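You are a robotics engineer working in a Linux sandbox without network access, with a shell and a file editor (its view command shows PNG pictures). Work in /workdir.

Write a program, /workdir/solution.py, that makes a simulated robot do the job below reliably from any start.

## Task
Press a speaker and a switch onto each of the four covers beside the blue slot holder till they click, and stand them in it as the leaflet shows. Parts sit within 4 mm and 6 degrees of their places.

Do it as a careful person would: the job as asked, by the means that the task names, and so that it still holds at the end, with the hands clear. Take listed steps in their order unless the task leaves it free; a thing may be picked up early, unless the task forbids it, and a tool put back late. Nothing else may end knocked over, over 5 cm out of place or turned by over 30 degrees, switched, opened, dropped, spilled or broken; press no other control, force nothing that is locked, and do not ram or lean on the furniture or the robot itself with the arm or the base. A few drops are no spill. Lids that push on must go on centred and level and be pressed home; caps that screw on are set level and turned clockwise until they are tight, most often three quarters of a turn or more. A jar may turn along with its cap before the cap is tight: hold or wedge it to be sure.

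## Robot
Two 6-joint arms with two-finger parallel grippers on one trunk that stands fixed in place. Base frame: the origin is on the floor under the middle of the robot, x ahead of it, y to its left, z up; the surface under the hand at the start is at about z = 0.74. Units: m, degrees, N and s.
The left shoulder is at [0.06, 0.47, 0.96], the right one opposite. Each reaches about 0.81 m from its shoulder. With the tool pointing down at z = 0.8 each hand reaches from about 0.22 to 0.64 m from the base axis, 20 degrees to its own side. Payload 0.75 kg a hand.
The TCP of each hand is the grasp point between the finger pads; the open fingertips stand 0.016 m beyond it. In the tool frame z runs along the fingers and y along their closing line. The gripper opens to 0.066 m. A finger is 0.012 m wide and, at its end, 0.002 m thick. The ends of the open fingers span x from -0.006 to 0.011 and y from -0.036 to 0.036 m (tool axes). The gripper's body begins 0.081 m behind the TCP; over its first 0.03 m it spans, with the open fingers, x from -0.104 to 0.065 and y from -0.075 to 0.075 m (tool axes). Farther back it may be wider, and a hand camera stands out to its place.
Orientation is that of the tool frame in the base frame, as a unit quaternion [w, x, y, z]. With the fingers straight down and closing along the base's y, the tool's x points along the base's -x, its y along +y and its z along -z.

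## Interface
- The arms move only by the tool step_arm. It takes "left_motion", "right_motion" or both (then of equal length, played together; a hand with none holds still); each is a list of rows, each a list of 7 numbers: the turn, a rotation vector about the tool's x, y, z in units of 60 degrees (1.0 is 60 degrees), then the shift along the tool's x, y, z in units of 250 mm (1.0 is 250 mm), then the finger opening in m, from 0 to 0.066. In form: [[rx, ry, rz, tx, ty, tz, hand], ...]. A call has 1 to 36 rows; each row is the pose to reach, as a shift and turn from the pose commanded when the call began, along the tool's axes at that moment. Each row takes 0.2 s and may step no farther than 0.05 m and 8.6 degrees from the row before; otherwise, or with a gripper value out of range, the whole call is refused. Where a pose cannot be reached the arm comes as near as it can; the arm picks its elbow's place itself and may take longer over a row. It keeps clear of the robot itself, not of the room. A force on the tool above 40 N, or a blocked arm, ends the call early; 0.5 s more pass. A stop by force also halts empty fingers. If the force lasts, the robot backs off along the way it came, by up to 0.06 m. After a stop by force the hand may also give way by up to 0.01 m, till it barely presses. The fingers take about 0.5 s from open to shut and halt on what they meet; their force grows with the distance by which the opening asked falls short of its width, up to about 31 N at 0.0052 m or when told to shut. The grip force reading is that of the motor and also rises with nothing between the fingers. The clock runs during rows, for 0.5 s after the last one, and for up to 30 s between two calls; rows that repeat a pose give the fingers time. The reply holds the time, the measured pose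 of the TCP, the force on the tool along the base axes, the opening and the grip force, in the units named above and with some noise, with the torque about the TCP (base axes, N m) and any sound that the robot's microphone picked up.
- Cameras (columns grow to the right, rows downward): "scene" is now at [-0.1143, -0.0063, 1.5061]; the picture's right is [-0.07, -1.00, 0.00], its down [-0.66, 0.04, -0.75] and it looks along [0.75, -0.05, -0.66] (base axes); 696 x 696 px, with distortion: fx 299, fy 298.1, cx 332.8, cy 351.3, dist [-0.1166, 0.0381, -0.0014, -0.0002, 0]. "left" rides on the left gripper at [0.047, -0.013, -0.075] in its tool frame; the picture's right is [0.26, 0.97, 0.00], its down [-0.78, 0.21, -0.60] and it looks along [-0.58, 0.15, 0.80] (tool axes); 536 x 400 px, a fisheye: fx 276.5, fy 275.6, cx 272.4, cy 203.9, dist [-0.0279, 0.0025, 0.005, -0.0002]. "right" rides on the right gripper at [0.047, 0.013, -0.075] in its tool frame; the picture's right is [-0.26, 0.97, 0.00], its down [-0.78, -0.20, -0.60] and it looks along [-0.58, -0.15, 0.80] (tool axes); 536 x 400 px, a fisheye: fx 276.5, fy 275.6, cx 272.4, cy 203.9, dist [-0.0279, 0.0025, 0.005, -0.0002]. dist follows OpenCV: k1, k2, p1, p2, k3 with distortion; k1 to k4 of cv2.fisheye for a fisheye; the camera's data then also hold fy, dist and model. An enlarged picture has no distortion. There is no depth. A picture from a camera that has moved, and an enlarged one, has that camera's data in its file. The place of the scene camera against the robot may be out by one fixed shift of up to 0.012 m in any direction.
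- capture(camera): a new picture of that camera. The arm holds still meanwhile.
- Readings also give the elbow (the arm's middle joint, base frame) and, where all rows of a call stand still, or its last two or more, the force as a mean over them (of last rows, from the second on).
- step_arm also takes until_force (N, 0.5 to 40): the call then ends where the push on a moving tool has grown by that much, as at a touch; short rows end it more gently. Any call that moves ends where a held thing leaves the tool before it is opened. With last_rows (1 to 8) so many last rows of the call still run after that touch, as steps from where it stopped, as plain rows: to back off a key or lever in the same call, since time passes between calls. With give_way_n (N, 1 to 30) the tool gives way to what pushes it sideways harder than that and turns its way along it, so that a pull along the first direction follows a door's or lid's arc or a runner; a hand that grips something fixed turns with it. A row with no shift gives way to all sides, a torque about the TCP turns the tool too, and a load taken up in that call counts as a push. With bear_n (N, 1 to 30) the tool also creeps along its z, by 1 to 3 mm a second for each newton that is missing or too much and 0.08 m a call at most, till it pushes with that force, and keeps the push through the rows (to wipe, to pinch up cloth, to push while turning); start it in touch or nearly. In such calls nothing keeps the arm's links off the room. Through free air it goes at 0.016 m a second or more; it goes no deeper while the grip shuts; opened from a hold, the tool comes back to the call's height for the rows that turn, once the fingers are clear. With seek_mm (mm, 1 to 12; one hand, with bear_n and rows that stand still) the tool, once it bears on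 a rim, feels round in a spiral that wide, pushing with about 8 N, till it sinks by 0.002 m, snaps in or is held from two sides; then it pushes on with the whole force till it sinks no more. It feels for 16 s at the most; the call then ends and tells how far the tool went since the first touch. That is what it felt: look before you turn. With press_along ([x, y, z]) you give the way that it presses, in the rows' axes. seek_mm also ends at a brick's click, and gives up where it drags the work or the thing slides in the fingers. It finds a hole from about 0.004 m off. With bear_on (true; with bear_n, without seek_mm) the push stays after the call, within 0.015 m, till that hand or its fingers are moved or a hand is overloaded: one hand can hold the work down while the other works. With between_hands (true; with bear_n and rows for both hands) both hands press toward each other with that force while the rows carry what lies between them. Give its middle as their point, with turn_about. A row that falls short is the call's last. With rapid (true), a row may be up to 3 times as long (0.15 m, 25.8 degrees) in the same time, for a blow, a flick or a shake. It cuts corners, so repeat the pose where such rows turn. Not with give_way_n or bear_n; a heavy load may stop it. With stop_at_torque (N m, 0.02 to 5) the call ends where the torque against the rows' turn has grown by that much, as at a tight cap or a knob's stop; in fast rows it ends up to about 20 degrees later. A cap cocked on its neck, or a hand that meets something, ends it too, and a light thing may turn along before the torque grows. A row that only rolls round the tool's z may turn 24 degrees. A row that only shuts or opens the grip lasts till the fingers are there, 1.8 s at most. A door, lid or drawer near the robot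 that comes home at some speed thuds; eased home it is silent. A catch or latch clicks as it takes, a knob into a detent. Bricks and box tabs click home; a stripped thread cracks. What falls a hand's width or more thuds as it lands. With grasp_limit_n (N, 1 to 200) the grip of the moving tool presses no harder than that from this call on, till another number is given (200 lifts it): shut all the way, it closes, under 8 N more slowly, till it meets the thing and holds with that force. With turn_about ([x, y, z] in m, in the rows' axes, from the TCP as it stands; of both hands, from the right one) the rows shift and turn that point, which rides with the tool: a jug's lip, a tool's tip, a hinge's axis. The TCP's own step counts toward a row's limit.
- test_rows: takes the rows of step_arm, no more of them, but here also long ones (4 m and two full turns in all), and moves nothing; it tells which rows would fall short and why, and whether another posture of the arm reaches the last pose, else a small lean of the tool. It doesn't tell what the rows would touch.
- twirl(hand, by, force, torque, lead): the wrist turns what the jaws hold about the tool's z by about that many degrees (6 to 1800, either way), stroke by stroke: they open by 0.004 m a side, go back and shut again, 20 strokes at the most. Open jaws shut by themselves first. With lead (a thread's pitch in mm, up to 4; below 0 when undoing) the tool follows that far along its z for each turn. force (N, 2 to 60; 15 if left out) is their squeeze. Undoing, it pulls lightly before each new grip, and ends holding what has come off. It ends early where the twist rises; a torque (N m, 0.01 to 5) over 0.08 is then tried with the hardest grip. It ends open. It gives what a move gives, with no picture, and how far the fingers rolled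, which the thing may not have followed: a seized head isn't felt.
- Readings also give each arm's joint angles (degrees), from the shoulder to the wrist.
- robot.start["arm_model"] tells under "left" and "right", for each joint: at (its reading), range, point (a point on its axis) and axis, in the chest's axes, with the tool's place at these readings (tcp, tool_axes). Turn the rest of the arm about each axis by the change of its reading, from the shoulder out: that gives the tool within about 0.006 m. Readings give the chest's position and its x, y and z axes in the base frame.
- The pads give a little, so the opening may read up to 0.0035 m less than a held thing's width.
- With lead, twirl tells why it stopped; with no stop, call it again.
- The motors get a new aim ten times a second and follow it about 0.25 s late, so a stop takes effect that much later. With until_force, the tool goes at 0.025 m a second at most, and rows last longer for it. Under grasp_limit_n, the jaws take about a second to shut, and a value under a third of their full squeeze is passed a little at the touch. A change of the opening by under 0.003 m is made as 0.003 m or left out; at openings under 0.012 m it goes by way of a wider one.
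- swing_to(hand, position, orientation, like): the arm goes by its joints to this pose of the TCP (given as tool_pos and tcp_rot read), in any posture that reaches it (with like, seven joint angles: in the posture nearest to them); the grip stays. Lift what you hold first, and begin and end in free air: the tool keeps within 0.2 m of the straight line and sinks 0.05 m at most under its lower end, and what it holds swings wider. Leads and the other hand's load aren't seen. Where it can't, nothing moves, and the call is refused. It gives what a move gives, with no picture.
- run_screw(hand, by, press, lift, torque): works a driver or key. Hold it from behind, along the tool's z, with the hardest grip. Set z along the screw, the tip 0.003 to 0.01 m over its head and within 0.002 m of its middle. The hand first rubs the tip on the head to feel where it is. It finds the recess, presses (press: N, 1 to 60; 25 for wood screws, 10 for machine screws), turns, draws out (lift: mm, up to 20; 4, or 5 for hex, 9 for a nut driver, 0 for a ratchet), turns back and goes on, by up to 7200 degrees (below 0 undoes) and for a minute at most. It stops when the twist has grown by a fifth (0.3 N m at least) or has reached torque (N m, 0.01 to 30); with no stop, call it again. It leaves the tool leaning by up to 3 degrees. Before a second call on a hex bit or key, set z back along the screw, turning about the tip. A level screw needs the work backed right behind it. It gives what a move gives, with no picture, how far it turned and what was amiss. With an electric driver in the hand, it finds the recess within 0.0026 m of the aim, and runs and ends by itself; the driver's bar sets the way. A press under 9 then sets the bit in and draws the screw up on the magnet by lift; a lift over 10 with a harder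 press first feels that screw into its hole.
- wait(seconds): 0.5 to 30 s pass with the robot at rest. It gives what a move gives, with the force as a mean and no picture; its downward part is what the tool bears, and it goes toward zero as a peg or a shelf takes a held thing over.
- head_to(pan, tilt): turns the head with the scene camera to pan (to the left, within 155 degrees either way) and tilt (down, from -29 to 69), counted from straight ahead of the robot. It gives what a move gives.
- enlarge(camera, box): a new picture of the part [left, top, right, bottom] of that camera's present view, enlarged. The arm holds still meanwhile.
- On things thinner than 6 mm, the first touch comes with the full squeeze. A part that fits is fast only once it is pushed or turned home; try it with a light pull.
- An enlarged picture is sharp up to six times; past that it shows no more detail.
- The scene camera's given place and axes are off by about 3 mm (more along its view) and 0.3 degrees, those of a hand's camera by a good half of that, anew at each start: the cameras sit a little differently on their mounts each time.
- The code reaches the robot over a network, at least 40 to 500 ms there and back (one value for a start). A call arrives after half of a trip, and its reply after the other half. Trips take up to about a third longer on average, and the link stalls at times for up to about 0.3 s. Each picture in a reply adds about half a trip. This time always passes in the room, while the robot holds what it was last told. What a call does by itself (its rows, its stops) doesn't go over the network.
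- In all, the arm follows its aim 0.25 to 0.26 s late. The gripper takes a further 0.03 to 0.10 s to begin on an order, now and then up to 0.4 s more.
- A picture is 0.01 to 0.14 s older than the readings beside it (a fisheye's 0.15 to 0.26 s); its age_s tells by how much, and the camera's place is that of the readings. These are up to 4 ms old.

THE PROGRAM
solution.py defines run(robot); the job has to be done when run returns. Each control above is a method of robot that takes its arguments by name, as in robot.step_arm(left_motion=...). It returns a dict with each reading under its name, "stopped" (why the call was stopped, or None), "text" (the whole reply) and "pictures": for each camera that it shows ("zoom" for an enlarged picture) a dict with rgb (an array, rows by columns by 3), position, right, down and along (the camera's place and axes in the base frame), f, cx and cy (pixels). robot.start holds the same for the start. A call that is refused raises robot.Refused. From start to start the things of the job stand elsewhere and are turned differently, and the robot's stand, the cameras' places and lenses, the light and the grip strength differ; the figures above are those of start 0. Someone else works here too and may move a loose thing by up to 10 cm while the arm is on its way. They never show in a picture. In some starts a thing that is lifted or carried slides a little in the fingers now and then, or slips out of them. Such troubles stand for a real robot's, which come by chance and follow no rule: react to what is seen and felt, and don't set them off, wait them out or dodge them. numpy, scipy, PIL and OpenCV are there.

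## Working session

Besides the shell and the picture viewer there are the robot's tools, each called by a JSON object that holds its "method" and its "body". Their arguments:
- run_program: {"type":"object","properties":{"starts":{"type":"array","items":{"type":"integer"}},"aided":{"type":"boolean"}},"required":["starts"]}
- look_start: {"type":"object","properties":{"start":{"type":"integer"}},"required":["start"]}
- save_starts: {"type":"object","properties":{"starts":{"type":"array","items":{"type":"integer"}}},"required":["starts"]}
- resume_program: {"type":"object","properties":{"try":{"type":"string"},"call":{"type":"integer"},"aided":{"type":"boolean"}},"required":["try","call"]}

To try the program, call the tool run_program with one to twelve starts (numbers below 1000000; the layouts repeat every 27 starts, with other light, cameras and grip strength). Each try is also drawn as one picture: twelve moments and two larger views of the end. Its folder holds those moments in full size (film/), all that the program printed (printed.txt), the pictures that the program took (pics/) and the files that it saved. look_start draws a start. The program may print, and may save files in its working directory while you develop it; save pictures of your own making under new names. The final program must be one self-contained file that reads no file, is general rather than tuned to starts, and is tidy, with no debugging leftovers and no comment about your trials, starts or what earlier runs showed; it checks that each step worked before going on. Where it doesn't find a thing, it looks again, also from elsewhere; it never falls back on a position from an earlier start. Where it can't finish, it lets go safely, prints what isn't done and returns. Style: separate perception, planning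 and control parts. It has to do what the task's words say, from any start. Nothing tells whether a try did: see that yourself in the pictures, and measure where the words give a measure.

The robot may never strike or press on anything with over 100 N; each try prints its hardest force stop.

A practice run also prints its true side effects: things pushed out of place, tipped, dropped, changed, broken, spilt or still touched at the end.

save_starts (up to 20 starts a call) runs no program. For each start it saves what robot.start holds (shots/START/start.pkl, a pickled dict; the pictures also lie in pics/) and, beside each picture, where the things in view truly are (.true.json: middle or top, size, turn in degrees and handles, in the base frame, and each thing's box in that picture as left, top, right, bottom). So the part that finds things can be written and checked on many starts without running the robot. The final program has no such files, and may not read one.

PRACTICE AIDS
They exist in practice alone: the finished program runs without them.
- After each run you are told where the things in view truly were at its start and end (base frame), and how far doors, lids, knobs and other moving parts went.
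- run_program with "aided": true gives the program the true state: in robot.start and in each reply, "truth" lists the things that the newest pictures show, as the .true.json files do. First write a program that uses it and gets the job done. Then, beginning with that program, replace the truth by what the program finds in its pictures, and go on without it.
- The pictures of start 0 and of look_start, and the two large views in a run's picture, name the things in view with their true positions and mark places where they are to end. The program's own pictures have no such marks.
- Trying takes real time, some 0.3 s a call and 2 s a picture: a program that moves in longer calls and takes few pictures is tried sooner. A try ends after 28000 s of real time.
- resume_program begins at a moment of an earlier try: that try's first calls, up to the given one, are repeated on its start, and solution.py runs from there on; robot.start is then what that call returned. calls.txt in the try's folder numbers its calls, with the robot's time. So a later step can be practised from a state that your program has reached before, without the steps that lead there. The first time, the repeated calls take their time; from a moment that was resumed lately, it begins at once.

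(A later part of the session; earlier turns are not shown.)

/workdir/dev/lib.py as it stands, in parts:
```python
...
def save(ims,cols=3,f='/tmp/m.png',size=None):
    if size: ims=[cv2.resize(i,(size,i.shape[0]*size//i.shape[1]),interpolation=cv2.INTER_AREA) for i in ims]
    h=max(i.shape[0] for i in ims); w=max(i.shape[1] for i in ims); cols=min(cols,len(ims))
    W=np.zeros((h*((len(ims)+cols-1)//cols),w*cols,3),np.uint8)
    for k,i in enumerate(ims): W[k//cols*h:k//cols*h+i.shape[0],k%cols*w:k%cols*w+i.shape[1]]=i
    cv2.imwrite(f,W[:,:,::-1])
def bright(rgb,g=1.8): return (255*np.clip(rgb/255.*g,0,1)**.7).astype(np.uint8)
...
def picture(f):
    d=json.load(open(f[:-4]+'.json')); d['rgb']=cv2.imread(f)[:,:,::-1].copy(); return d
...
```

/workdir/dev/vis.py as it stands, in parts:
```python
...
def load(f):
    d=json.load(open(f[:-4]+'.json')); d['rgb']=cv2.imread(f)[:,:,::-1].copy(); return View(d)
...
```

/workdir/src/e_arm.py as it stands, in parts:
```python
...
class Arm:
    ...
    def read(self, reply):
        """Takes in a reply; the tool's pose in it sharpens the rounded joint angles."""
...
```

```bash
cd /workdir && cat mk.sh dev/harness.py dev/lib.py; for f in x6 x8 x13 x15 x16 x18 x9 x10 x11; do echo "#### $f"; cat dev/$f.py; done
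```

```text
cat /workdir/src/*.py /workdir/dev/harness.py /workdir/dev/$1.py > /workdir/solution.py; python3 -m py_compile /workdir/solution.py
import pickle,os,json,time,traceback
np.set_printoptions(precision=2,suppress=True,linewidth=200)
def startno(): return int(os.getcwd().split('start')[-1])
LOG=[]; _out=open('log.txt','a'); CALLS=[0]; NOW=[0]
def say(*a):
    print('[%d %.0fs]'%(CALLS[0],NOW[0]),*[('%.2f'%x if isinstance(x,float) else x) for x in a],file=_out,flush=True)
class Spy:
    def __init__(s,robot): s._r=robot; s.start=robot.start; s.Refused=robot.Refused
    def __getattr__(s,n):
        f=getattr(s._r,n)
        def g(**k):
            r=f(**k); CALLS[0]+=1; NOW[0]=r.get('time',NOW[0]); s.last=r
            if r.get('stopped'): say('STOP',r['stopped'])
            if any(w in r['text'].lower() for w in('click','thud','sound','crack','heard')): say('SOUND',[l for l in r['text'].split('\n') if any(w in l.lower() for w in('click','thud','sound','crack','heard'))])
            return r
        return g
_send=Arm.send
def _s(s,C,**k):
    q0=s.q.copy(); c0=s.command.copy()
    try: return _send(s,C,**k)
    finally: LOG.append(dict(h=s.side,q0=q0,c0=c0,C=np.array(C),q=s.q.copy(),F=s.force,o=s.opening,call=CALLS[0],tool=s.tool))
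Arm.send=_s
_follow=Arm.follow
def _f(s,path):
    _follow(s,path); LOG[-1]['path']=np.array(path); d=s.tool; g=s.place(path[-1])
    if VERB: say('  go',s.side,g[:3,3].round(),'err',apply(d,TIP)-apply(g,TIP),rotvec(d@inv(g)))
Arm.follow=_f
_nudge=Arm.nudge
def _n(s,goal,point=TIP):
    w=goal-apply(s.tool,point); _nudge(s,goal,point)
    if VERB: say('  nudge',s.side,w,'left',goal-apply(s.tool,point),'Fz',float(s.force[2]))
Arm.nudge=_n
_look=Arm.look; VIEWS={}
def _l(s,p,span):
    v=_look(s,p,span); v.call=CALLS[0]; VIEWS[CALLS[0]]=dict(T=v.T.copy(),tool=s.tool,o=s.opening,h=s.side,p=np.array(p),q=s.q.copy()); return v
Arm.look=_l
VERB=True
def keep(job,name):
    st={k:v for k,v in job.__dict__.items() if k not in('robot','arms','left','right','calibration')}
    pickle.dump((CALLS[0],st,[{k:v for k,v in a.__dict__.items() if k not in('robot','lens','chain')} for a in job.arms],job._start),open(name+'.pkl','wb')); say('kept',name)
def restore(robot,f):
    n,st,arms,start=pickle.load(open('/workdir/runs/'+f+'.pkl','rb')); now=robot.start; robot.start=start; job=Job(robot); job.__dict__.update(st); CALLS[0]=n
    for a,d in zip(job.arms,arms): a.__dict__.update(d)
    return job
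def run(robot):
    robot=Spy(robot)
    try: experiment(robot)
    except Exception: say(traceback.format_exc()); print(traceback.format_exc()[-300:])
    finally: pickle.dump((LOG,VIEWS),open('log.pkl','wb'))
def begin(robot):
    job=Job(robot); job._start=robot.start; return job
def truth(name): return [t for t in json.load(open('/workdir/shots/%d/pics/000_scene.true.json'%(startno()%27)))['things'] if name in t['name']]
def tipat(T): return T@shift(*-TIP)
import pickle,glob,json,sys,os,time
for _f in sorted(glob.glob('/workdir/src/*.py')): exec(compile(open(_f).read(),_f,'exec'))
np.set_printoptions(precision=2,suppress=True,linewidth=220)
def plot(series,w=400,h=300,title=''):
    im=np.full((h,w,3),255,np.uint8); X=np.concatenate([s[0] for s in series]);Y=np.concatenate([s[1] for s in series])
    x0,x1,y0,y1=X.min(),X.max()+1e-9,Y.min(),Y.max()+1e-9
    for k,(x,y) in enumerate(series):
        P=np.c_[10+(np.array(x)-x0)/(x1-x0)*(w-20),h-10-(np.array(y)-y0)/(y1-y0)*(h-35)].astype(np.int32); c=[(200,0,0),(0,130,0),(0,0,220),(0,0,0),(200,120,0),(150,0,150)][k%6]
        cv2.polylines(im,[P],False,c,1,cv2.LINE_AA)
        for p in P: cv2.circle(im,tuple(p),2,c,-1)
    cv2.putText(im,'%s x %.2f..%.2f y %.2f..%.2f'%(title,x0,x1,y0,y1),(5,15),0,0.45,(0,0,0)); return im
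def save(ims,cols=3,f='/tmp/m.png',size=None):
    if size: ims=[cv2.resize(i,(size,i.shape[0]*size//i.shape[1]),interpolation=cv2.INTER_AREA) for i in ims]
    h=max(i.shape[0] for i in ims); w=max(i.shape[1] for i in ims); cols=min(cols,len(ims))
    W=np.zeros((h*((len(ims)+cols-1)//cols),w*cols,3),np.uint8)
    for k,i in enumerate(ims): W[k//cols*h:k//cols*h+i.shape[0],k%cols*w:k%cols*w+i.shape[1]]=i
    cv2.imwrite(f,W[:,:,::-1])
def bright(rgb,g=1.8): return (255*np.clip(rgb/255.*g,0,1)**.7).astype(np.uint8)
def dots(im,pts,col=(255,0,0),scale=1,r=10):
    for p in pts:
        if np.all(abs(p)<3000): cv2.circle(im,tuple(int(x) for x in ((p+.5)*scale-.5)*16),r,col,-1,cv2.LINE_AA,4)
    return im
def picture(f):
    d=json.load(open(f[:-4]+'.json')); d['rgb']=cv2.imread(f)[:,:,::-1].copy(); return d
def views(run):
    LOG,V=pickle.load(open('/workdir/runs/%s/log.pkl'%run,'rb')); out={}
    F=[f for f in sorted(glob.glob('/workdir/runs/%s/pics/*_zoom.png'%run)) if json.load(open(f[:-4]+'.json'))['position'][2]<1.4]
    for (n,d),f in zip(V.items(),F[-len(V):]):
        v=View(picture(f)); v.T=d['T']; v.__dict__.update(tool=d['tool'],o=d['o'],h=d['h'],p=d['p'],q=d['q']); v.screens=[s.grown(.5).placed(d['tool']) for s in finger_solids(d['o'])]; out[n]=v
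    return out
def overlay(v,model,T,g=1.2,col=(255,0,0),im=None,r=9):
    im=bright(v.rgb,g) if im is None else im
    for P,*_ in model(apply(inv(T),v.eye)):
        P=apply(T,P); dots(im,v.pixels(P[v.shows(P)]),col,r=r)
    return im
def label(im,t): cv2.putText(im,str(t),(4,16),0,.55,(255,255,0),2); return im
#### x6
def tipat(T): return T@shift(*-TIP)
def experiment(robot):
    job=begin(robot); job.survey(); job.calibrate(); c=job.calibration; L,R=job.arms; var=startno()//27
    for a,v in zip(job.arms,c.values[:24].reshape(2,12)): say(a.side,v)
    for s,m in zip(c.sightings,c.misfits()): say(s[0].side,s[2],m)
    ctr=apply(job.holder,(0,-180,0)); job.board=find_board(job.overview(ctr,400),ctr,200).T; say(job.board[:3,3])
    keep(job,'cal')
    C=min(job.covers,key=lambda T:np.linalg.norm(T[:2,3]-(400,-50))); W=flat(385,-45,90)
    G=tipat(shift(-14,49,4.5)@DOWN)
    R.asked_opening=54; R.travel(shift(z=90)@C@G,880); v=R.look(C[:3,3],260); f=fit_cover(v,C,slack(3,1,1,.3),10); say(f.share,unstep(inv(C)@f.T)); C=f.T
    R.approach(C@G,4,.7); R.grip(0); say('grip',R.opening,unstep(inv(C@G)@R.tool)); G2=inv(C)@R.tool
    R.move(shift(z=40)@R.tool)
    R.travel(shift(z=30)@W@G2,0,pace=30); R.approach(W@G2,4,.7); R.grip(54); R.move(shift(z=90)@R.tool); v=R.look(W[:3,3],260); f=fit_cover(v,W,slack(3,1,1,.3),10); say(f.share,unstep(inv(W)@f.T)); job.W=W=f.T
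    R.travel(rest_pose(R),900); keep(job,'fetched')
    S=job.board@PEDESTALS[3]; GS=tipat(shift(0,0,(1.0,3.9)[var%2])@turn(z=90)@DOWN)
    L.asked_opening=(32,22)[var%2]; L.travel(shift(z=30)@S@GS,860); v=L.look(S[:3,3],55); f=locate(v,speaker,S,slack(3,5,.5,.3),14,.4); say('speaker',f.share,unstep(inv(S)@f.T)); S=f.T
    L.approach(S@GS,6); v=L.look(S[:3,3],45); f=Fit([v],speaker,S,slack(1,3,1,.3),reaches(v,S[:3,3],1.5)); say('speaker',f.share,unstep(inv(S)@f.T))
    L.grip(0,15); say('grip',L.opening); L.move(shift(z=40)@L.tool); v=L.look(apply(L.tool,TIP),45); f=Fit([v],speaker,L.tool@inv(GS),(1,1,.3,3,3,5),reaches(v,S[:3,3],1.5)); say('in hand',f.share,unstep(GS@inv(L.tool)@f.T),np.sqrt(np.diag(f.covariance)))
    job.GS=GS2=inv(f.T)@L.tool; seat=shift(36.1,56,16.3)
    L.travel(W@shift(0,-55,60)@seat@GS2,830); v=L.look(apply(W,(20,10,0)),220); f=fit_cover(v,W,slack(3,1,1,.3),5); say('cover',f.share,f.hits,unstep(inv(W)@f.T),np.sqrt(np.diag(f.covariance))); job.W=W=f.T
    keep(job,'hover')
    T=W@seat@GS2; pt=inv(GS2)[:3,3]; L.move(shift(z=25)@T); L.approach(shift(z=3.5)@T,5,.15,pt); L.look(apply(L.tool,TIP),60); keep(job,'above')
    say(L.creep(apply(W@seat,(0,0,.7)),np.array([0,0,-1.]),.15,pt,1.0),unstep(inv(T)@L.tool))
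    L.look(apply(L.tool,TIP),60)
    if var%2==0:
        L.grip(30); L.look(apply(L.tool,TIP),60); L.move(shift(z=20)@L.tool); L.grip(0); L.look(apply(W@seat,(0,0,0)),60)
        P=tipat(W@seat@shift(z=6.8)@turn(z=90)@DOWN); L.approach(P,5)
    c0=L.command.copy()
    for F in (4,8,12,16,20,25,30):
        L.send([c0+L.pushing(np.array([0,0,-F]))]*2); say(F,L.force,apply(inv(W@seat)@L.tool,TIP),robot.last['text'][:300] if F==30 else '')
    L.send([c0]); L.grip(30); L.move(shift(z=30)@L.tool); L.look(apply(W@seat,(0,0,0)),60); keep(job,'pressed')
#### x8
def experiment(robot):
    job=restore(robot,'013_start27/pressed'); L,R=job.arms; W=job.W
    S=job.board@shift(54,-20,14); GS=tipat(shift(0,0,1.5)@turn(z=-90)@DOWN); say('tool x in switch',GS[:3,0])
    L.asked_opening=20; L.travel(shift(z=30)@S@GS,820); v=L.look(S[:3,3],55); f=locate(v,switch,S,slack(3,5,.7,1),6,.4,(-6,0,6)); say('switch',f.share,unstep(inv(S)@f.T)); S=f.T
    L.approach(S@GS,6); L.look(S[:3,3],45)
    L.grip(0); say('grip',L.opening); G=inv(S)@L.tool; L.move(shift(z=30)@L.tool); v=L.look(apply(L.tool,TIP),45); f=Fit([v],switch,L.tool@inv(G),(1,1,.5,3,3,3),reaches(v,S[:3,3],1.5)); say('in hand',f.share,unstep(G@inv(L.tool)@f.T),np.sqrt(np.diag(f.covariance)))
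    job.G=G=inv(f.T)@L.tool; seat=shift(45.1,-7.9,4.5)
    L.travel(shift(z=40)@W@seat@G,800); v=L.look(apply(W,(20,-10,0)),220); f=fit_cover(v,W,slack(3,1,1,.3),5); say('cover',f.share,f.hits,unstep(inv(W)@f.T),np.sqrt(np.diag(f.covariance))); job.W=W=f.T
    L.look(apply(W@seat,(0,0,0)),50)
    T=W@seat@G; pt=inv(G)[:3,3]; L.approach(shift(z=8)@T,5,.3,pt); v=L.look(apply(W,(30,-10,0)),220); f=Fit([v],lying_cover,W,slack(3,1,1,.3),(4,3,2,2)); say('cover',f.share,f.hits,unstep(inv(W)@f.T),np.sqrt(np.diag(f.covariance))); L.look(apply(L.tool,TIP),50); keep(job,'above')
    for z in (6,4.5,3,2,1,0,-1):
        L.creep(apply(W@seat,(0,0,z)),np.array([0,0,-1.]),.3,pt,1.5); say(z,L.force,unstep(inv(W@seat)@L.tool@inv(G)))
        if z in (3,1,-1): L.look(apply(L.tool,TIP),50)
    c0=L.command.copy()
    for F in (4,8,12,16,20,25,30):
        L.send([c0+L.pushing(np.array([0,0,-F]))]*2); say(F,L.force,unstep(inv(W@seat)@L.tool@inv(G)))
    L.look(apply(L.tool,TIP),50)
    L.send([c0]); L.grip(20); L.move(shift(z=30)@L.tool); L.look(apply(W@seat,(0,0,0)),50); keep(job,'pressed')
#### x13
def press(L,S,forces):
    q0=L.q.copy(); p0=apply(L.tool,TIP); low,high=L.play_of(q0); side=np.zeros(3)
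    for F in forces:
        d=L.pushing(np.array([0,0,-F])+side); c=q0+d+np.r_[0,high[1:3],0,0,0]
        t=L.send([c]*2); e=p0-apply(L.tool,TIP); side[:2]+=0.5*e[:2]; say(F,L.force,apply(inv(S)@L.tool,TIP),L.q-q0,side)
        if 'heard' in t: break
def experiment(robot):
    job=restore(robot,'018_start27/pressed'); L,R=job.arms; W=job.W; seat=shift(45.1,-7.9,6); a=180
    v=L.look(apply(W@seat,(0,0,0)),50); f=locate(v,switch,W@seat,slack(3,5,.7,1),8,.4,(-4,0,4)); say('switch',f.share,unstep(inv(W@seat)@f.T))
    S=f.T; P=tipat(S@shift(z=12)@turn(z=a)@DOWN); L.grip(6); L.move(shift(z=3)@P,pace=20)
    L.creep(apply(S,(0,0,10.6)),np.array([0,0,-1.]),.5,stride=2); L.look(apply(L.tool,TIP),50); c0=L.command.copy(); say('lag',c0-L.q); keep(job,'touch')
    press(L,S,(1,3,6,9,12,16,20,24,28,31,34,37))
    L.look(apply(L.tool,TIP),50)
    L.send([c0]); L.move(shift(z=30)@L.tool); L.grip(30); v=L.look(apply(W@seat,(0,0,0)),50); f=locate(v,switch,S,slack(3,5,.7,1),8,.4,(-4,0,4)); say('switch',f.share,unstep(inv(S)@f.T)); keep(job,'pressed')
#### x15
def experiment(robot):
    job=restore(robot,'021_start27/lifted'); L,R=job.arms; W=job.W
    G2=tipat(shift(-14,49,4.5)@turn(z=180)@DOWN)
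    v=L.look(apply(L.tool@inv(G2),(0,-10,0)),240); f=Fit([v],lying_cover,L.tool@inv(G2),(2,2,1,2,2,2),(8,6,4,3,2,2)); say('in hand',f.share,f.hits,unstep(G2@inv(L.tool)@f.T)); G2=inv(f.T)@L.tool
    seat=job.holder@SLOTS[3]@shift(0,.9,75)@turn(x=90)
    T=shift(-100,0,90)@seat@G2; q=L.solve(T,np.array([50,45,80,-105,50,-140.])); say(q)
    up=L.sweep(L.q-(0,12,0,0,0,0),L.q,40); path=up+L.sweep(q,up[-1],35)
    say([int(apply(L.place(p)@inv(G2),[(s*62,-75,0) for s in(1,-1)])[:,2].min()) for p in path])
    L.follow(path); job.G=G2
    v=L.look(apply(L.tool@inv(G2),(0,-10,0)),240); f=Fit([v],lying_cover,L.tool@inv(G2),(2,2,1,2,2,2),(8,6,4,3,2,2)); say('in hand',f.share,f.hits,unstep(G2@inv(L.tool)@f.T))
    robot.capture(camera='left'); job.overview(seat[:3,3],400)
    L.move(seat@shift(0,42,8)@G2,pace=25); L.look(apply(L.tool@inv(G2),(0,-75,0)),200); robot.capture(camera='left'); job.overview(seat[:3,3],400); keep(job,'before')
#### x16
def experiment(robot):
    job=restore(robot,'022_start27/before'); L,R=job.arms; G2=job.G
    seat=job.holder@SLOTS[3]@shift(0,.9,75)@turn(x=90); pt=apply(inv(G2),(0,-75,0))
    for h,o in ((30,2.2),(18,2),(6,.5),(1,0)):
        L.move(seat@shift(0,h,o)@G2,pace=10); say(h,L.force,apply(inv(seat)@L.tool,pt))
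    L.look(apply(L.tool@inv(G2),(0,-75,0)),200); job.overview(seat[:3,3],400)
    L.grip(54); L.move(L.tool@shift(z=-50),pace=20); L.look(seat[:3,3],260); job.overview(seat[:3,3],400)
    L.travel(rest_pose(L),930); job.overview(seat[:3,3],300); keep(job,'stood')
    C=min(job.covers,key=lambda T:np.linalg.norm(T[:2,3]-(600,-55))); say(C[:3,3],yaw_of(C))
    P=C@shift(0,-62,PLATE); b=R.bearing(P[:3,3]); R.asked_opening=40
    for lean in (0,10,15,20,25,30):
        T=tipat(aim(P[:3,3],b,lean))
        if R.posture(shift(z=40)@T) is not None: break
    say('lean',lean,b); R.travel(shift(z=40)@T,800); v=R.look(C[:3,3],260); f=fit_cover(v,C,slack(3,1,1,.3),10); say(f.share,unstep(inv(C)@f.T)); C=f.T
    R.move(shift(z=5)@T); R.creep(P[:3,3]-(0,0,3),np.array([0,0,-1.]),.5,touch=3); say(apply(inv(P)@R.tool,TIP),R.force); keep(job,'touch')
    d=-unit(np.r_[P[:2,3]-R.shoulder[:2],0]); goal=shift(*60*d)@R.tool
    path=R.line(goal,R.q,10); cs=R.lead(path); R.send([c+R.pushing(np.array([0,0,-8.])) for c in cs]); say(apply(inv(P)@R.tool,TIP),R.force)
    R.move(shift(z=40)@R.tool); v=R.look(C[:3,3]+50*d,300); f=fit_cover(v,shift(*50*d)@C,slack(3,3,1,.3),55); say(f.share,f.T[:3,3]-C[:3,3],yaw_of(f.T)-yaw_of(C),60*d)
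#### x18
def experiment(robot):
    job=restore(robot,'019_start27/gripped'); L,R=job.arms; W=job.W; L.read(robot.wait(seconds=.5)); p0=apply(L.tool,TIP); T0=L.tool
    L.look(apply(L.tool,TIP),40)
    r=robot.step_arm(left_motion=[[0,0,0,0,0,0,0]]*3,bear_n=18,seek_mm=3); L.read(r); say(r['text'],unstep(inv(T0)@L.tool))
    L.look(apply(L.tool,TIP),40)
#### x9
def experiment(robot):
    global VERB
    job=restore(robot,'015_start27/pressed'); L,R=job.arms; W=job.W; seat=shift(45.1,-7.9,4.5); VERB=False
    L.grip(0); P=tipat(W@seat@shift(z=12.5)@turn(z=-90)@DOWN); L.approach(P,4); L.look(apply(L.tool,TIP),50); c0=L.command.copy()
    for F in (3,6,9,12,16,20,25,30):
        L.send([c0+L.pushing(np.array([0,0,-F]))]*2); say(F,L.force,apply(inv(W@seat)@L.tool,TIP))
    L.send([c0]); L.move(shift(z=30)@L.tool); L.grip(50); L.look(apply(W@seat,(0,0,0)),50); keep(job,'pressed')
    for j,d,n in ((5,.25,5),(4,.2,6),(3,.25,4),(2,.25,8),(1,.4,10),(0,.08,6)):
        for s in (1,-1,1):
            for k in range(n):
                c=L.command.copy(); c[j]+=s*d*(1 if j!=1 else 1); L.send([c])
#### x10
def jump(s,c):
    q0=s.q.copy(); c0=s.command.copy(); aimed=s.chain.forward(c); t0=NOW[0]
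    s.read(s.robot.swing_to(hand=s.side, position=[float(a) for a in aimed[:3, 3] / 1000], orientation=to_quaternion(aimed), like=[float(a) for a in np.insert(c, 2, 0)]))
    s.command=c.copy()
    LOG.append(dict(h=s.side,q0=q0,c0=c0,C=np.array([c]),q=s.q.copy(),F=s.force,o=s.opening,call=CALLS[0],tool=s.tool,dt=NOW[0]-t0))
def experiment(robot):
    global VERB
    job=restore(robot,'015_start27/pressed'); L,R=job.arms; VERB=False
    for j,d,n in ((4,.15,4),(3,.2,3),(5,.2,3),(0,.1,5),(2,.25,6),(1,.5,8)):
        for s in (-1,1):
            for k in range(n):
                c=L.command.copy(); c[j]+=s*d; jump(L,c)
    say(robot.last['text'],[d['dt'] for d in LOG[:9]])
#### x11
def experiment(robot):
    global VERB
    job=restore(robot,'015_start27/pressed'); L,R=job.arms; W=job.W; seat=shift(45.1,-7.9,4.5)
    L.asked_opening=30; L.move(shift(z=20)@L.tool)
    opts=[tipat(W@seat@shift(z=12.5)@turn(z=a)@DOWN) for a in (0,180)]
    say([L.posture(T) for T in opts])
    a=0 if abs(L.posture(opts[0])[5])<abs(L.posture(opts[1])[5]) else 180
    P=tipat(W@seat@shift(z=12.5)@turn(z=a)@DOWN)
    L.travel(shift(z=25)@P,790); v=L.look(apply(W@seat,(0,0,0)),50); f=locate(v,switch,W@seat@shift(z=1.5),slack(3,5,.7,1),8,.4,(-4,0,4)); say('switch',f.share,unstep(inv(W@seat)@f.T))
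    S=f.T; P=tipat(S@shift(z=12)@turn(z=a)@DOWN); L.grip(6); L.move(shift(z=4)@P,pace=20)
    L.creep(apply(S,(0,0,5)),np.array([0,0,-1.]),.3,stride=2); L.look(apply(L.tool,TIP),50); c0=L.command.copy(); say('lag',c0-L.q)
    for F in (3,6,9,12,16,20,25,30,35):
        L.send([c0+L.pushing(np.array([0,0,-F]))]*2); say(F,L.force,apply(inv(S)@L.tool,TIP))
    L.look(apply(L.tool,TIP),50)
    L.send([c0]); L.move(shift(z=30)@L.tool); L.grip(30); v=L.look(apply(W@seat,(0,0,0)),50); f=locate(v,switch,S,slack(3,5,.7,1),8,.4,(-4,0,4)); say('switch',f.share,unstep(inv(S)@f.T)); keep(job,'pressed')
```

```bash
cd /workdir && for f in x14 x17 x5 t5 t12 t13 t7; do echo "#### $f"; cat dev/$f.py; done; ls runs; ls shots/0 shots/0/pics; cat shots/0/pics/*scene.true.json | head -c 5000
```

```text
#### x14
def experiment(robot):
    job=restore(robot,'020_start27/pressed'); L,R=job.arms; W=job.W
    G=tipat(shift(-14,49,4.5)@turn(z=180)@DOWN)
    L.asked_opening=54; L.travel(shift(z=50)@W@G,800); v=L.look(W[:3,3],260); f=fit_cover(v,W,slack(3,1,1,.3),10); say(f.share,unstep(inv(W)@f.T)); W=f.T
    L.approach(W@G,4,.7); L.grip(0); say('grip',L.opening,unstep(inv(W@G)@L.tool)); G2=inv(W)@L.tool
    L.move(shift(z=40)@L.tool); v=L.look(apply(L.tool@inv(G2),(0,-10,0)),240); f=Fit([v],lying_cover,L.tool@inv(G2),(2,2,1,2,2,2),(6,4,3,2,2)); say('in hand',f.share,f.hits,unstep(G2@inv(L.tool)@f.T)); keep(job,'lifted')
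    seat=job.holder@SLOTS[3]@shift(0,.9,75)@turn(x=90)
    T=shift(-100,0,90)@seat@G2; q=L.solve(T,np.array([50,45,80,-105,50,-140.])); say(q)
    up=[L.q]+L.line(shift(z=110)@L.tool,L.q,40); path=up[1:]+L.sweep(q,up[-1],35)
    say([apply(L.place(p)@inv(G2),[(s*62,-75,0) for s in(1,-1)])[:,2].min().round() for p in path])
    L.follow(path); job.G=G2
    L.look(apply(L.tool@inv(G2),(0,-40,0)),400); robot.capture(camera='left'); job.overview(seat[:3,3],400)
    L.move(seat@shift(0,42,8)@G2,pace=25); L.look(apply(L.tool@inv(G2),(0,-75,0)),200); robot.capture(camera='left'); job.overview(seat[:3,3],400); keep(job,'before')
#### x17
def press(L,forces):
    q0=L.q.copy(); p0=apply(L.tool,TIP); low,high=L.play_of(q0); side=np.zeros(3)
    for F in forces:
        d=L.pushing(np.array([0,0,-F])+side); c=q0+d+np.r_[0,high[1:3],0,0,0]
        t=L.send([c]*2); e=p0-apply(L.tool,TIP); side[:2]+=0.5*e[:2]; yield F
        if 'heard' in t: break
def experiment(robot):
    global VERB
    job=restore(robot,'019_start27/gripped'); L,R=job.arms; W=job.W; VERB=False
    L.grip(0); L.send([L.command]*2)
    def cover():
        v=L.look(apply(W,(30,-10,0)),220); f=Fit([v],lying_cover,W,slack(3,1,.3,.1),(12,8,4,3,2,2)); return f.T
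    W=cover(); rel=inv(W)@L.tool; say('tip in seat',apply(inv(W@shift(45.1,-7.9,6))@L.tool,TIP)); p0=apply(rel,TIP); dn=np.array([0,0,-1.])
    for o in ((2.2,0),(-2.2,0),(0,2.2),(0,-2.2),(1.3,0),(-1.3,0),(0,1.3),(0,-1.3),(.7,0),(0,.7)):
        L.move(W@shift(*o,12)@rel); W=cover(); g=apply(W,p0+(*o,0))
        L.move(W@shift(*o,6)@rel); L.creep(g+(0,0,3),dn,.35,touch=9); a=apply(inv(W)@L.tool,TIP)-p0
        tr=[]
        for k in range(4):
            e=apply(L.tool,TIP); L.nudge(np.r_[g[:2],e[2]-1.6]); tr.append((apply(inv(W)@L.tool,TIP)-p0).round(1))
            if L.force[2]>4.5: break
        W2=cover(); say(o,'above',a,'trace',*tr,'F',L.force[2],'rel',apply(inv(W2)@L.tool,TIP)-p0); W=W2
        L.look(apply(L.tool,TIP),40)
#### x5
def tipat(T): return T@shift(*-TIP)
def experiment(robot):
    job=begin(robot); job.survey(); job.calibrate(); c=job.calibration; L,R=job.arms
    for a,v in zip(job.arms,c.values[:24].reshape(2,12)): say(a.side,v)
    for s,m in zip(c.sightings,c.misfits()): say(s[0].side,s[2],m)
    ctr=apply(job.holder,(0,-180,0)); job.board=find_board(job.overview(ctr,400),ctr,200).T; say(job.board[:3,3])
    keep(job,'cal')
    C=min(job.covers,key=lambda T:np.linalg.norm(T[:2,3]-(400,-50))); W=flat(385,-45,90)
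    for a in (0,180):
        G=tipat(shift(-14,49,4.5)@turn(z=a)@DOWN); q0=R.posture(C@G); q1=R.posture(W@G); say(a,q0,q1)
        if q0 is not None and q1 is not None: break
    R.asked_opening=54; R.travel(shift(z=90)@C@G,880); v=R.look(C[:3,3],260); f=fit_cover(v,C,slack(3,1,1,.3),5); say(f.share,unstep(inv(C)@f.T)); C=f.T
    R.approach(C@G,(0,0,-1),(8,0)); R.look(apply(R.tool,TIP),200); R.grip(0); say('grip',R.opening,inv(C)@R.tool); R.look(apply(R.tool,TIP),200)
    R.move(shift(z=40)@R.tool); say('F',R.force); v=R.look(apply(R.tool,TIP),300); f=Fit([v],lying_cover,R.tool@inv(G),(3,3,3,5,5,3),reaches(v,R.tool[:3,3],6)); say('in hand',f.share,f.hits,unstep(G@inv(R.tool)@f.T)); job.overview(R.tool[:3,3],400)
    G2=inv(f.T)@R.tool
    R.travel(shift(z=30)@W@G2,0,pace=30); R.approach(W@G2,(0,0,-1),(6,2,-1)); R.grip(54); R.move(shift(z=90)@R.tool); v=R.look(W[:3,3],260); f=fit_cover(v,W,slack(3,1,1,.3),5); say(f.share,unstep(inv(W)@f.T)); job.W=W=f.T
    R.travel(rest_pose(R),900); keep(job,'fetched')
    S=job.board@PEDESTALS[3]; GS=tipat(shift(0,0,1.0)@turn(z=90)@DOWN); say('tool x in speaker',GS[:3,0])
    L.asked_opening=32; L.travel(shift(z=35)@S@GS,860); v=L.look(S[:3,3],55); f=Fit([v],speaker,S,slack(3,5,1,.3),reaches(v,S[:3,3],3.5)); say('speaker',f.share,unstep(inv(S)@f.T)); S=f.T
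    L.approach(S@GS,(0,0,-1)); v=L.look(S[:3,3],55); f=Fit([v],speaker,S,slack(1,3,1,.3),reaches(v,S[:3,3],1.5)); say('speaker',f.share,unstep(inv(S)@f.T))
    L.grip(0,15); say('grip',L.opening); L.move(shift(z=40)@L.tool); v=L.look(apply(L.tool,TIP),45); f=Fit([v],speaker,L.tool@inv(GS),(1,1,1,5,5,5),reaches(v,S[:3,3],1.5)); say('in hand',f.share,unstep(GS@inv(L.tool)@f.T),np.sqrt(np.diag(f.covariance)))
    job.GS=GS2=inv(f.T)@L.tool; seat=shift(36.1,56,16.3)
    L.travel(W@shift(0,-55,60)@seat@GS2,830); v=L.look(apply(W,(20,10,0)),220); f=fit_cover(v,W,slack(3,1,1,.3),5); say('cover',f.share,f.hits,unstep(inv(W)@f.T),np.sqrt(np.diag(f.covariance))); job.W=W=f.T
    keep(job,'hover')
    T=W@seat@GS2; L.move(shift(z=25)@T); L.approach(shift(z=3)@T,(0,0,-1),(8,4,0)); L.look(apply(L.tool,TIP),60)
    for z in (1.5,.5,0): L.nudge(apply(shift(z=z)@T,TIP))
    L.look(apply(L.tool,TIP),60); L.grip(30); L.look(apply(L.tool,TIP),60); L.move(shift(z=20)@L.tool); L.grip(0); L.look(apply(W@seat,(0,0,0)),60)
    P=tipat(W@seat@shift(z=5.8)@turn(z=90)@DOWN); L.approach(P,(0,0,-1),(8,3,0)); c0=L.command.copy()
    for F in (4,8,12,16,20,25,30):
        L.send([c0+L.pushing(np.array([0,0,-F]))]*2); say(F,L.force,apply(inv(W@seat)@L.tool,TIP),robot.last['text'][-200:] if F==30 else '')
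    L.send([c0]); L.move(shift(z=30)@L.tool); L.grip(OPEN); L.look(apply(W@seat,(0,0,0)),60); keep(job,'pressed')
#### t5
exec(open('dev/lib.py').read())
SF=SwitchFinder(); ims=[]; out={}
for s in (1,5,8,11,14,17,19):
    V=views('014_start%d'%s); tr=[t for t in json.load(open('shots/%d/pics/000_scene.true.json'%s))['things'] if 'switch' in t['name']]
    W=[v for n,v in V.items() if n>45]
    for k in range(4):
        vs=W[2*k:2*k+2]; t=time.time(); f=SF.find(vs,vs[0].p,7); out[s,k]=f.T
        print(s,k,'%.1f'%(time.time()-t),'%d %.2f'%(f.hits,f.share),apply(f.T,SWITCH_MIDDLE)-vs[0].p,'tilt %.0f/%d slope %.0f'%(np.degrees(np.arccos(f.T[2,2])),tr[k]['tilt'],np.degrees(np.arcsin(f.T[2,1]))),'knob %.2f'%knob_shows(vs,f.T),f.offsets[0].round(1))
        for v,o in zip(vs,f.offsets):
            v.c=v.c+o; im=overlay(v,switch,f.T,r=12); u=v.pixels(apply(f.T,SWITCH_MIDDLE)).astype(int); h=int(18*v.f[0]/np.linalg.norm(v.eye-v.p)*1.1); im=im[max(0,u[1]-h):u[1]+h,max(0,u[0]-h):u[0]+h]
            ims.append(label(cv2.resize(im,(200,200),interpolation=cv2.INTER_AREA),'%d:%d'%(s,k)))
save(ims,8); pickle.dump(out,open('/workdir/dev/sw.pkl','wb'))
#### t12
exec(open('dev/lib.py').read())
ims=[]
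for s in (1,5,8,11,14,17,19):
    F=[f for f in sorted(glob.glob('runs/014_start%d/pics/*_zoom.png'%s)) if json.load(open(f[:-4]+'.json'))['position'][2]>1.4]
    v=View(picture(F[2])); b=find_board(v,(370,130),200); white=np.percentile(np.concatenate([patch(v,b.T@shift(x,-10,6),10) for x in(-36,0,36)]),70,axis=0); print(white)
    top=TopView(v,b.T[:3,3]-(30,0,0),130,TABLE+8,.7); rgb=cv2.GaussianBlur(top.rgb,(0,0),1)/white*200
    w=np.minimum(tint(rgb,0,2)/1.5,tint(rgb,0,1))
    ims+=[np.dstack([np.clip(w*2000,0,255),np.clip(rgb.mean(2)*.6,0,255),np.clip(rgb.mean(2)*.6,0,255)]).astype(np.uint8)]
    if s==8: ims.append(np.clip(rgb,0,255).astype(np.uint8))
save(ims,4)
#### t13
exec(open('dev/lib.py').read())
V=views('013_start27'); n=[k for k,v in V.items() if v.h=='right'][0]; v=V[n]; print(n)
f=find_covers(v,v.p,150,2,tilt=4); f=min(f,key=lambda f:np.linalg.norm(f.T[:2,3]-v.p[:2]))
xs=np.arange(-80,80,.25); im=bright(v.rectified(f.T@shift(z=2),xs,xs[::-1]),4)
for a in range(-60,61,20):
    cv2.line(im,(int((a+80)*4),0),(int((a+80)*4),8),(255,255,0)); cv2.line(im,(0,int((80-a)*4)),(8,int((80-a)*4)),(255,255,0))
print(apply(inv(f.T),v.eye)); save([im],1)
print(json.load(open('shots/0/pics/000_scene.true.json'))['things'][-1])
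for s in range(20):
    th=json.load(open('shots/%d/pics/000_scene.true.json'%s))['things']
    g=lambda n:[(1000*np.array(t['centre'][:2]),t) for t in th if n in t['name']]
    print(s,'tray',[p for p,t in g('tray')],'board',[p for p,t in g('parts board')],'covers',*['(%d %d %d)'%(*p,t['yaw'] if 'yaw' in t else t.get('turn',0)) for p,t in g('cover')],'sw',*['(%d %d)'%tuple(p) for p,t in g('switch')])
#### t7
exec(open('dev/lib.py').read())
P=pickle.load(open('dev/sw.pkl','rb')); D=[]
for s in (1,5,8,11,14,17,19):
    W=[v for n,v in views('014_start%d'%s).items() if n>45]
    for k in range(4):
        if (s,k)==(14,2): continue
        vs=W[2*k:2*k+2]; f=SwitchFinder.refine(vs,P[s,k])
        for v,o in zip(vs,f.offsets): v.c=v.c+o
        D.append([vs,f.T])
p=dict(fw=3.25,fl=13.7,ft=.55,bw=3.45,bl=8.6,bh=6.0,ow=3.3,ol=8.5,oh=6.8,kw=1.6,k0=4.65,k1=.75,kh=4.25,px=1.45,pw=.2,pl=.4,ph=10.15,py=2.,hr=1.1,hy=11.15,sw=1.9,sl=5.2)
def make(p):
    globals().update(p)
    S=Shape([((-fw,-fl,0),(fw,fl,ft)),((-bw,-bl,.2),(bw,bl,bh)),((-ow,-ol,bh),(ow,ol,oh)),((-kw,-k0,-kh),(kw,-k1,0))]+[((x-pw,y-pl,oh),(x+pw,y+pl,ph)) for x in(-px,px) for y in(-3*py,-py,py,3*py)],.7)
    H=[join([circle((0,y,z),hr,10) for y in(-hy,hy)]) for z in(-.01,ft+.01)]; F=join([H[0],window((0,0),(sw,sl),.7,-.01)])
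    def m(eye):
        a,b=H[1] if eye[2]>0 else F; seen=~S.hides(eye,a)&(abs(eye[2])>.25*np.linalg.norm(eye))
        return [(*distinct(*join([S(eye)[0][:2],(a[seen],b[seen])]),eye,.7),colour,0,2.)]
    return m
def score(p):
    m=make(p); t=0;n=0
    for vs,T in D:
        for v in vs: M=Matches(v,m,T,2.5,np.zeros(2)); t+=np.exp(-M.errors(T,0)**2/2/.6**2).sum(); n+=M.looked
    return t/n
for it in range(2):
    for k in p:
        d=np.array([-.16,-.08,0,.08,.16])*(.4 if k=='py' else 1); sc=[score({**p,k:p[k]+x}) for x in d]; p[k]=round(p[k]+d[np.argmax(sc)],2)
    m=make(p); sh=[]
    for d in D:
        f=Fit(d[0],m,d[1],(2,2,2,12,12,12),(3,2.5),2); d[1]=f.T; sh.append(f.share)
        for v,o in zip(d[0],f.offsets): v.c=v.c+o
    print({k:float(v) for k,v in p.items()},max(sc),np.mean(sh),np.min(sh),flush=True)
002_start0
003_start0
004_start0
005_start1
005_start2
005_start3
005_start4
006_start0
006_start27
006_start54
006_start81
007_start0
007_start27
007_start54
007_start81
008_start0
008_start1
008_start2
008_start27
008_start3
008_start4
009_start1
009_start4
010_start0
010_start1
010_start2
010_start3
010_start4
010_start5
010_start6
010_start7
010_start8
010_start9
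011_start0
012_start0
013_start0
013_start27
014_start1
014_start11
014_start14
014_start17
014_start19
014_start5
014_start6
014_start8
015_start27
016_start27
017_start27
018_start27
019_start27
020_start27
021_start27
022_start27
023_start27
024_start27
025_start27
026_start27
shots/0:
pics
start.pkl

shots/0/pics:
000_left.json
000_left.png
000_left.true.json
000_right.json
000_right.png
000_right.true.json
000_scene.json
000_scene.png
000_scene.true.json
{"time_s": 0.0, "things": [{"name": "bare safe cover", "centre": [0.399, -0.056, 0.749], "size": [0.125, 0.15, 0.018], "yaw": -87.0, "tilt": 0, "foot_top_z": [0.74, 0.759], "box": [320, 404, 368, 451]}, {"name": "bare safe cover", "centre": [0.402, -0.232, 0.749], "size": [0.125, 0.15, 0.018], "yaw": -159.0, "tilt": 0, "foot_top_z": [0.74, 0.759], "box": [370, 399, 431, 448]}, {"name": "bare safe cover", "centre": [0.603, -0.055, 0.749], "size": [0.125, 0.15, 0.018], "yaw": -84.0, "tilt": 0, "foot_top_z": [0.74, 0.759], "box": [317, 360, 359, 396]}, {"name": "bare safe cover", "centre": [0.626, -0.212, 0.749], "size": [0.125, 0.15, 0.018], "yaw": -93.0, "tilt": 0, "foot_top_z": [0.74, 0.759], "box": [361, 354, 401, 387]}, {"name": "green safe speaker", "centre": [0.4, 0.172, 0.756], "size": [0.023, 0.023, 0.006], "yaw": -90.0, "tilt": 0, "foot_top_z": [0.753, 0.759], "box": [262, 425, 270, 432]}, {"name": "silver power switch", "centre": [0.307, 0.181, 0.743], "size": [0.007, 0.027, 0.015], "yaw": -80.0, "tilt": 90, "foot_top_z": [0.74, 0.747], "box": [258, 454, 264, 462]}, {"name": "green safe speaker", "centre": [0.4, 0.136, 0.756], "size": [0.023, 0.023, 0.006], "yaw": -90.0, "tilt": 0, "foot_top_z": [0.753, 0.759], "box": [275, 425, 283, 432]}, {"name": "silver power switch", "centre": [0.302, 0.112, 0.743], "size":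 [0.007, 0.027, 0.015], "yaw": 73.0, "tilt": 90, "foot_top_z": [0.74, 0.747], "box": [283, 455, 289, 464]}, {"name": "green safe speaker", "centre": [0.4, 0.1, 0.756], "size": [0.023, 0.023, 0.006], "yaw": -90.0, "tilt": 0, "foot_top_z": [0.753, 0.759], "box": [286, 424, 295, 431]}, {"name": "silver power switch", "centre": [0.302, 0.053, 0.743], "size": [0.007, 0.027, 0.015], "yaw": 77.0, "tilt": 90, "foot_top_z": [0.74, 0.747], "box": [304, 453, 309, 462]}, {"name": "green safe speaker", "centre": [0.4, 0.064, 0.756], "size": [0.023, 0.023, 0.006], "yaw": -90.0, "tilt": 0, "foot_top_z": [0.753, 0.759], "box": [299, 423, 306, 430]}, {"name": "silver power switch", "centre": [0.358, 0.064, 0.757], "size": [0.007, 0.027, 0.015], "yaw": -90.0, "tilt": 0, "foot_top_z": [0.75, 0.764]}, {"name": "white parts board", "centre": [0.378, 0.118, 0.747], "size": [0.144, 0.086, 0.014], "yaw": -90.0, "tilt": 0, "foot_top_z": [0.74, 0.754], "box": [259, 422, 309, 451]}, {"name": "grey tray", "centre": [0.415, 0.305, 0.751], "size": [0.175, 0.175, 0.022], "yaw": -90.0, "tilt": 0, "foot_top_z": [0.74, 0.762], "box": [185, 400, 256, 457]}]}
```

View /workdir/start0/pics/000_scene.png

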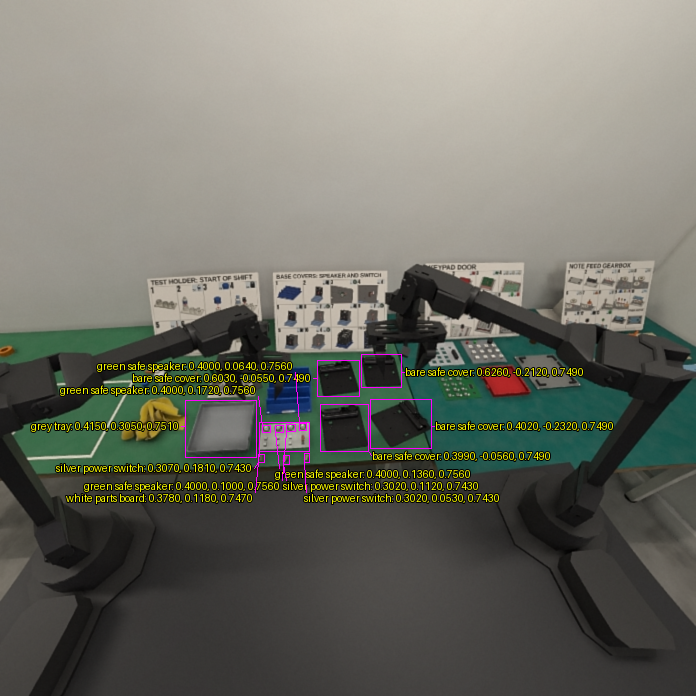

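```bash
cd /workdir && sed -i "s/if v.h=='right'\]\[0\]/if v.h=='right' and k>25][0]/" dev/t13.py && python3 dev/t13.py
```

```text
29
[127.61  10.32 218.59]
{'name': 'grey tray', 'centre': [0.415, 0.305, 0.751], 'size': [0.175, 0.175, 0.022], 'yaw': -90.0, 'tilt': 0, 'foot_top_z': [0.74, 0.762], 'box': [185, 400, 256, 457]}
0 tray [array([415., 305.])] board [array([378., 118.])] covers (399 -56 -87) (402 -232 -159) (603 -55 -84) (626 -212 -93) sw (307 181) (302 112) (302 53) (358 64)
1 tray [array([415., 305.])] board [array([385., 111.])] covers (417 -116 -85) (413 -292 -70) (599 -71 -10) (643 -284 -44) sw (332 141) (297 98) (337 -14) (369 56)
2 tray [array([415., 305.])] board [array([377., 115.])] covers (394 -43 -89) (387 -255 -165) (572 -51 -87) (587 -210 0) sw (311 180) (357 133) (300 56) (318 111)
3 tray [array([415., 405.])] board [array([391., 221.])] covers (398 41 -95) (405 -115 -90) (604 40 -92) (585 -115 -90) sw (362 286) (310 250) (310 144) (305 200)
4 tray [array([365., 255.])] board [array([347.,  49.])] covers (355 -110 -90) (367 -264 -176) (598 -97 -7) (553 -299 -27) sw (254 133) (290 142) (265 36) (320 44)
5 tray [array([415., 305.])] board [array([380., 112.])] covers (385 -58 -85) (393 -211 -93) (599 -56 -93) (594 -210 -93) sw (361 166) (301 211) (331 97) (305 49)
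6 tray [array([365., 355.])] board [array([342., 163.])] covers (344 -6 -93) (332 -153 -88) (541 -26 -129) (563 -238 68) sw (299 205) (252 284) (311 96) (258 100)
7 tray [array([365., 355.])] board [array([334., 147.])] covers (355 -10 -90) (341 -160 -90) (564 -14 -93) (565 -223 123) sw (266 238) (263 194) (268 118) (322 113)
8 tray [array([365., 355.])] board [array([332., 154.])] covers (343 -14 -95) (355 -165 -90) (543 -31 -99) (533 -248 -73) sw (317 232) (287 185) (314 112) (253 87)
9 tray [array([415., 255.])] board [array([390.,  55.])] covers (411 -111 -89) (405 -265 -90) (623 -145 -88) (601 -343 81) sw (351 125) (373 75) (304 29) (363 4)
10 tray [array([415., 405.])] board [array([377., 215.])] covers (410 35 -94) (405 -115 -90) (622 35 -57) (637 -154 84) sw (321 285) (325 244) (319 195) (351 127)
11 tray [array([415., 305.])] board [array([391., 127.])] covers (429 -48 -93) (379 -234 3) (625 -70 -46) (597 -275 -127) sw (370 147) (304 72) (370 110) (374 52)
12 tray [array([415., 305.])] board [array([390., 125.])] covers (387 -60 -90) (415 -214 -92) (601 -64 -3) (607 -255 150) sw (315 159) (370 142) (317 53) (372 70)
13 tray [array([365., 255.])] board [array([337.,  73.])] covers (347 -112 -98) (354 -348 -63) (562 -123 -86) (597 -324 -143) sw (292 122) (259 58) (315 57) (312 21)
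14 tray [array([365., 255.])] board [array([342.,  43.])] covers (356 -132 -93) (420 -340 -39) (527 -107 -91) (625 -255 90) sw (322 97) (325 32) (265 66) (321 -11)
15 tray [array([415., 305.])] board [array([383., 129.])] covers (448 -46 -90) (385 -210 -93) (609 -40 4) (655 -230 -3) sw (298 164) (292 233) (327 -11) (361 76)
16 tray [array([365., 255.])] board [array([347.,  77.])] covers (365 -121 -86) (369 -307 -120) (535 -110 -90) (570 -262 177) sw (307 107) (250 42) (415 -23) (305 42)
17 tray [array([415., 305.])] board [array([396.,  99.])] covers (405 -60 -90) (408 -256 164) (633 -69 -93) (619 -265 143) sw (378 153) (372 90) (319 62) (301 -36)
18 tray [array([365., 255.])] board [array([340.,  68.])] covers (415 -113 -87) (355 -265 -90) (614 -98 179) (575 -283 103) sw (333 102) (255 121) (260 63) (272 -55)
19 tray [array([415., 355.])] board [array([375., 160.])] covers (395 -7 -92) (397 -164 -91) (576 -36 -95) (575 -197 98) sw (357 241) (335 190) (355 142) (318 102)
```

View /tmp/m.png

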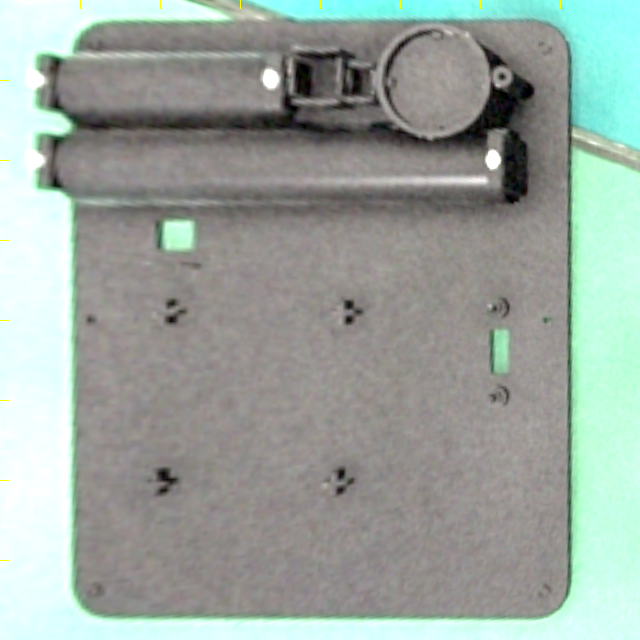

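```bash
cd /workdir && ls runs/022_start27/pics runs/023_start27/pics | tail -40; python3 - <<'E'
exec(open('dev/lib.py').read())
F=sorted(glob.glob('runs/022_start27/pics/*_left.png'))[-2:]+sorted(glob.glob('runs/023_start27/pics/*_zoom.png'))[-7:-2]
print(F); save([bright(picture(f)['rgb'],1.5) for f in F],4,size=400)
from collections import Counter
print(sorted(t['tilt'] for s in range(20) for t in json.load(open('shots/%d/pics/000_scene.true.json'%s))['things'] if 'switch' in t['name']))
E
```

```text
250_zoom.json
250_zoom.png
251_left.json
251_left.png
253_scene.json
253_scene.png
254_zoom.json
254_zoom.png
256_zoom.json
256_zoom.png
257_left.json
257_left.png
259_scene.json
259_scene.png
260_zoom.json
260_zoom.png

runs/023_start27/pics:
261_zoom.json
261_zoom.png
267_zoom.json
267_zoom.png
269_scene.json
269_scene.png
270_zoom.json
270_zoom.png
273_zoom.json
273_zoom.png
275_scene.json
275_scene.png
276_zoom.json
276_zoom.png
279_scene.json
279_scene.png
280_zoom.json
280_zoom.png
282_zoom.json
282_zoom.png
290_zoom.json
290_zoom.png
['runs/022_start27/pics/251_left.png', 'runs/022_start27/pics/257_left.png', 'runs/023_start27/pics/267_zoom.png', 'runs/023_start27/pics/270_zoom.png', 'runs/023_start27/pics/273_zoom.png', 'runs/023_start27/pics/276_zoom.png', 'runs/023_start27/pics/280_zoom.png']
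[0, 0, 0, 0, 0, 0, 0, 0, 0, 0, 0, 0, 0, 0, 0, 0, 67, 69, 72, 79, 86, 90, 90, 90, 90, 90, 90, 90, 90, 90, 90, 90, 90, 90, 90, 90, 90, 90, 90, 90, 90, 90, 90, 90, 90, 90, 90, 90, 90, 90, 90, 90, 90, 90, 90, 90, 90, 90, 90, 90, 90, 90, 90, 90, 90, 90, 90, 90, 90, 90, 90, 102, 121, 124, 126, 127, 133, 134, 137, 138]
```

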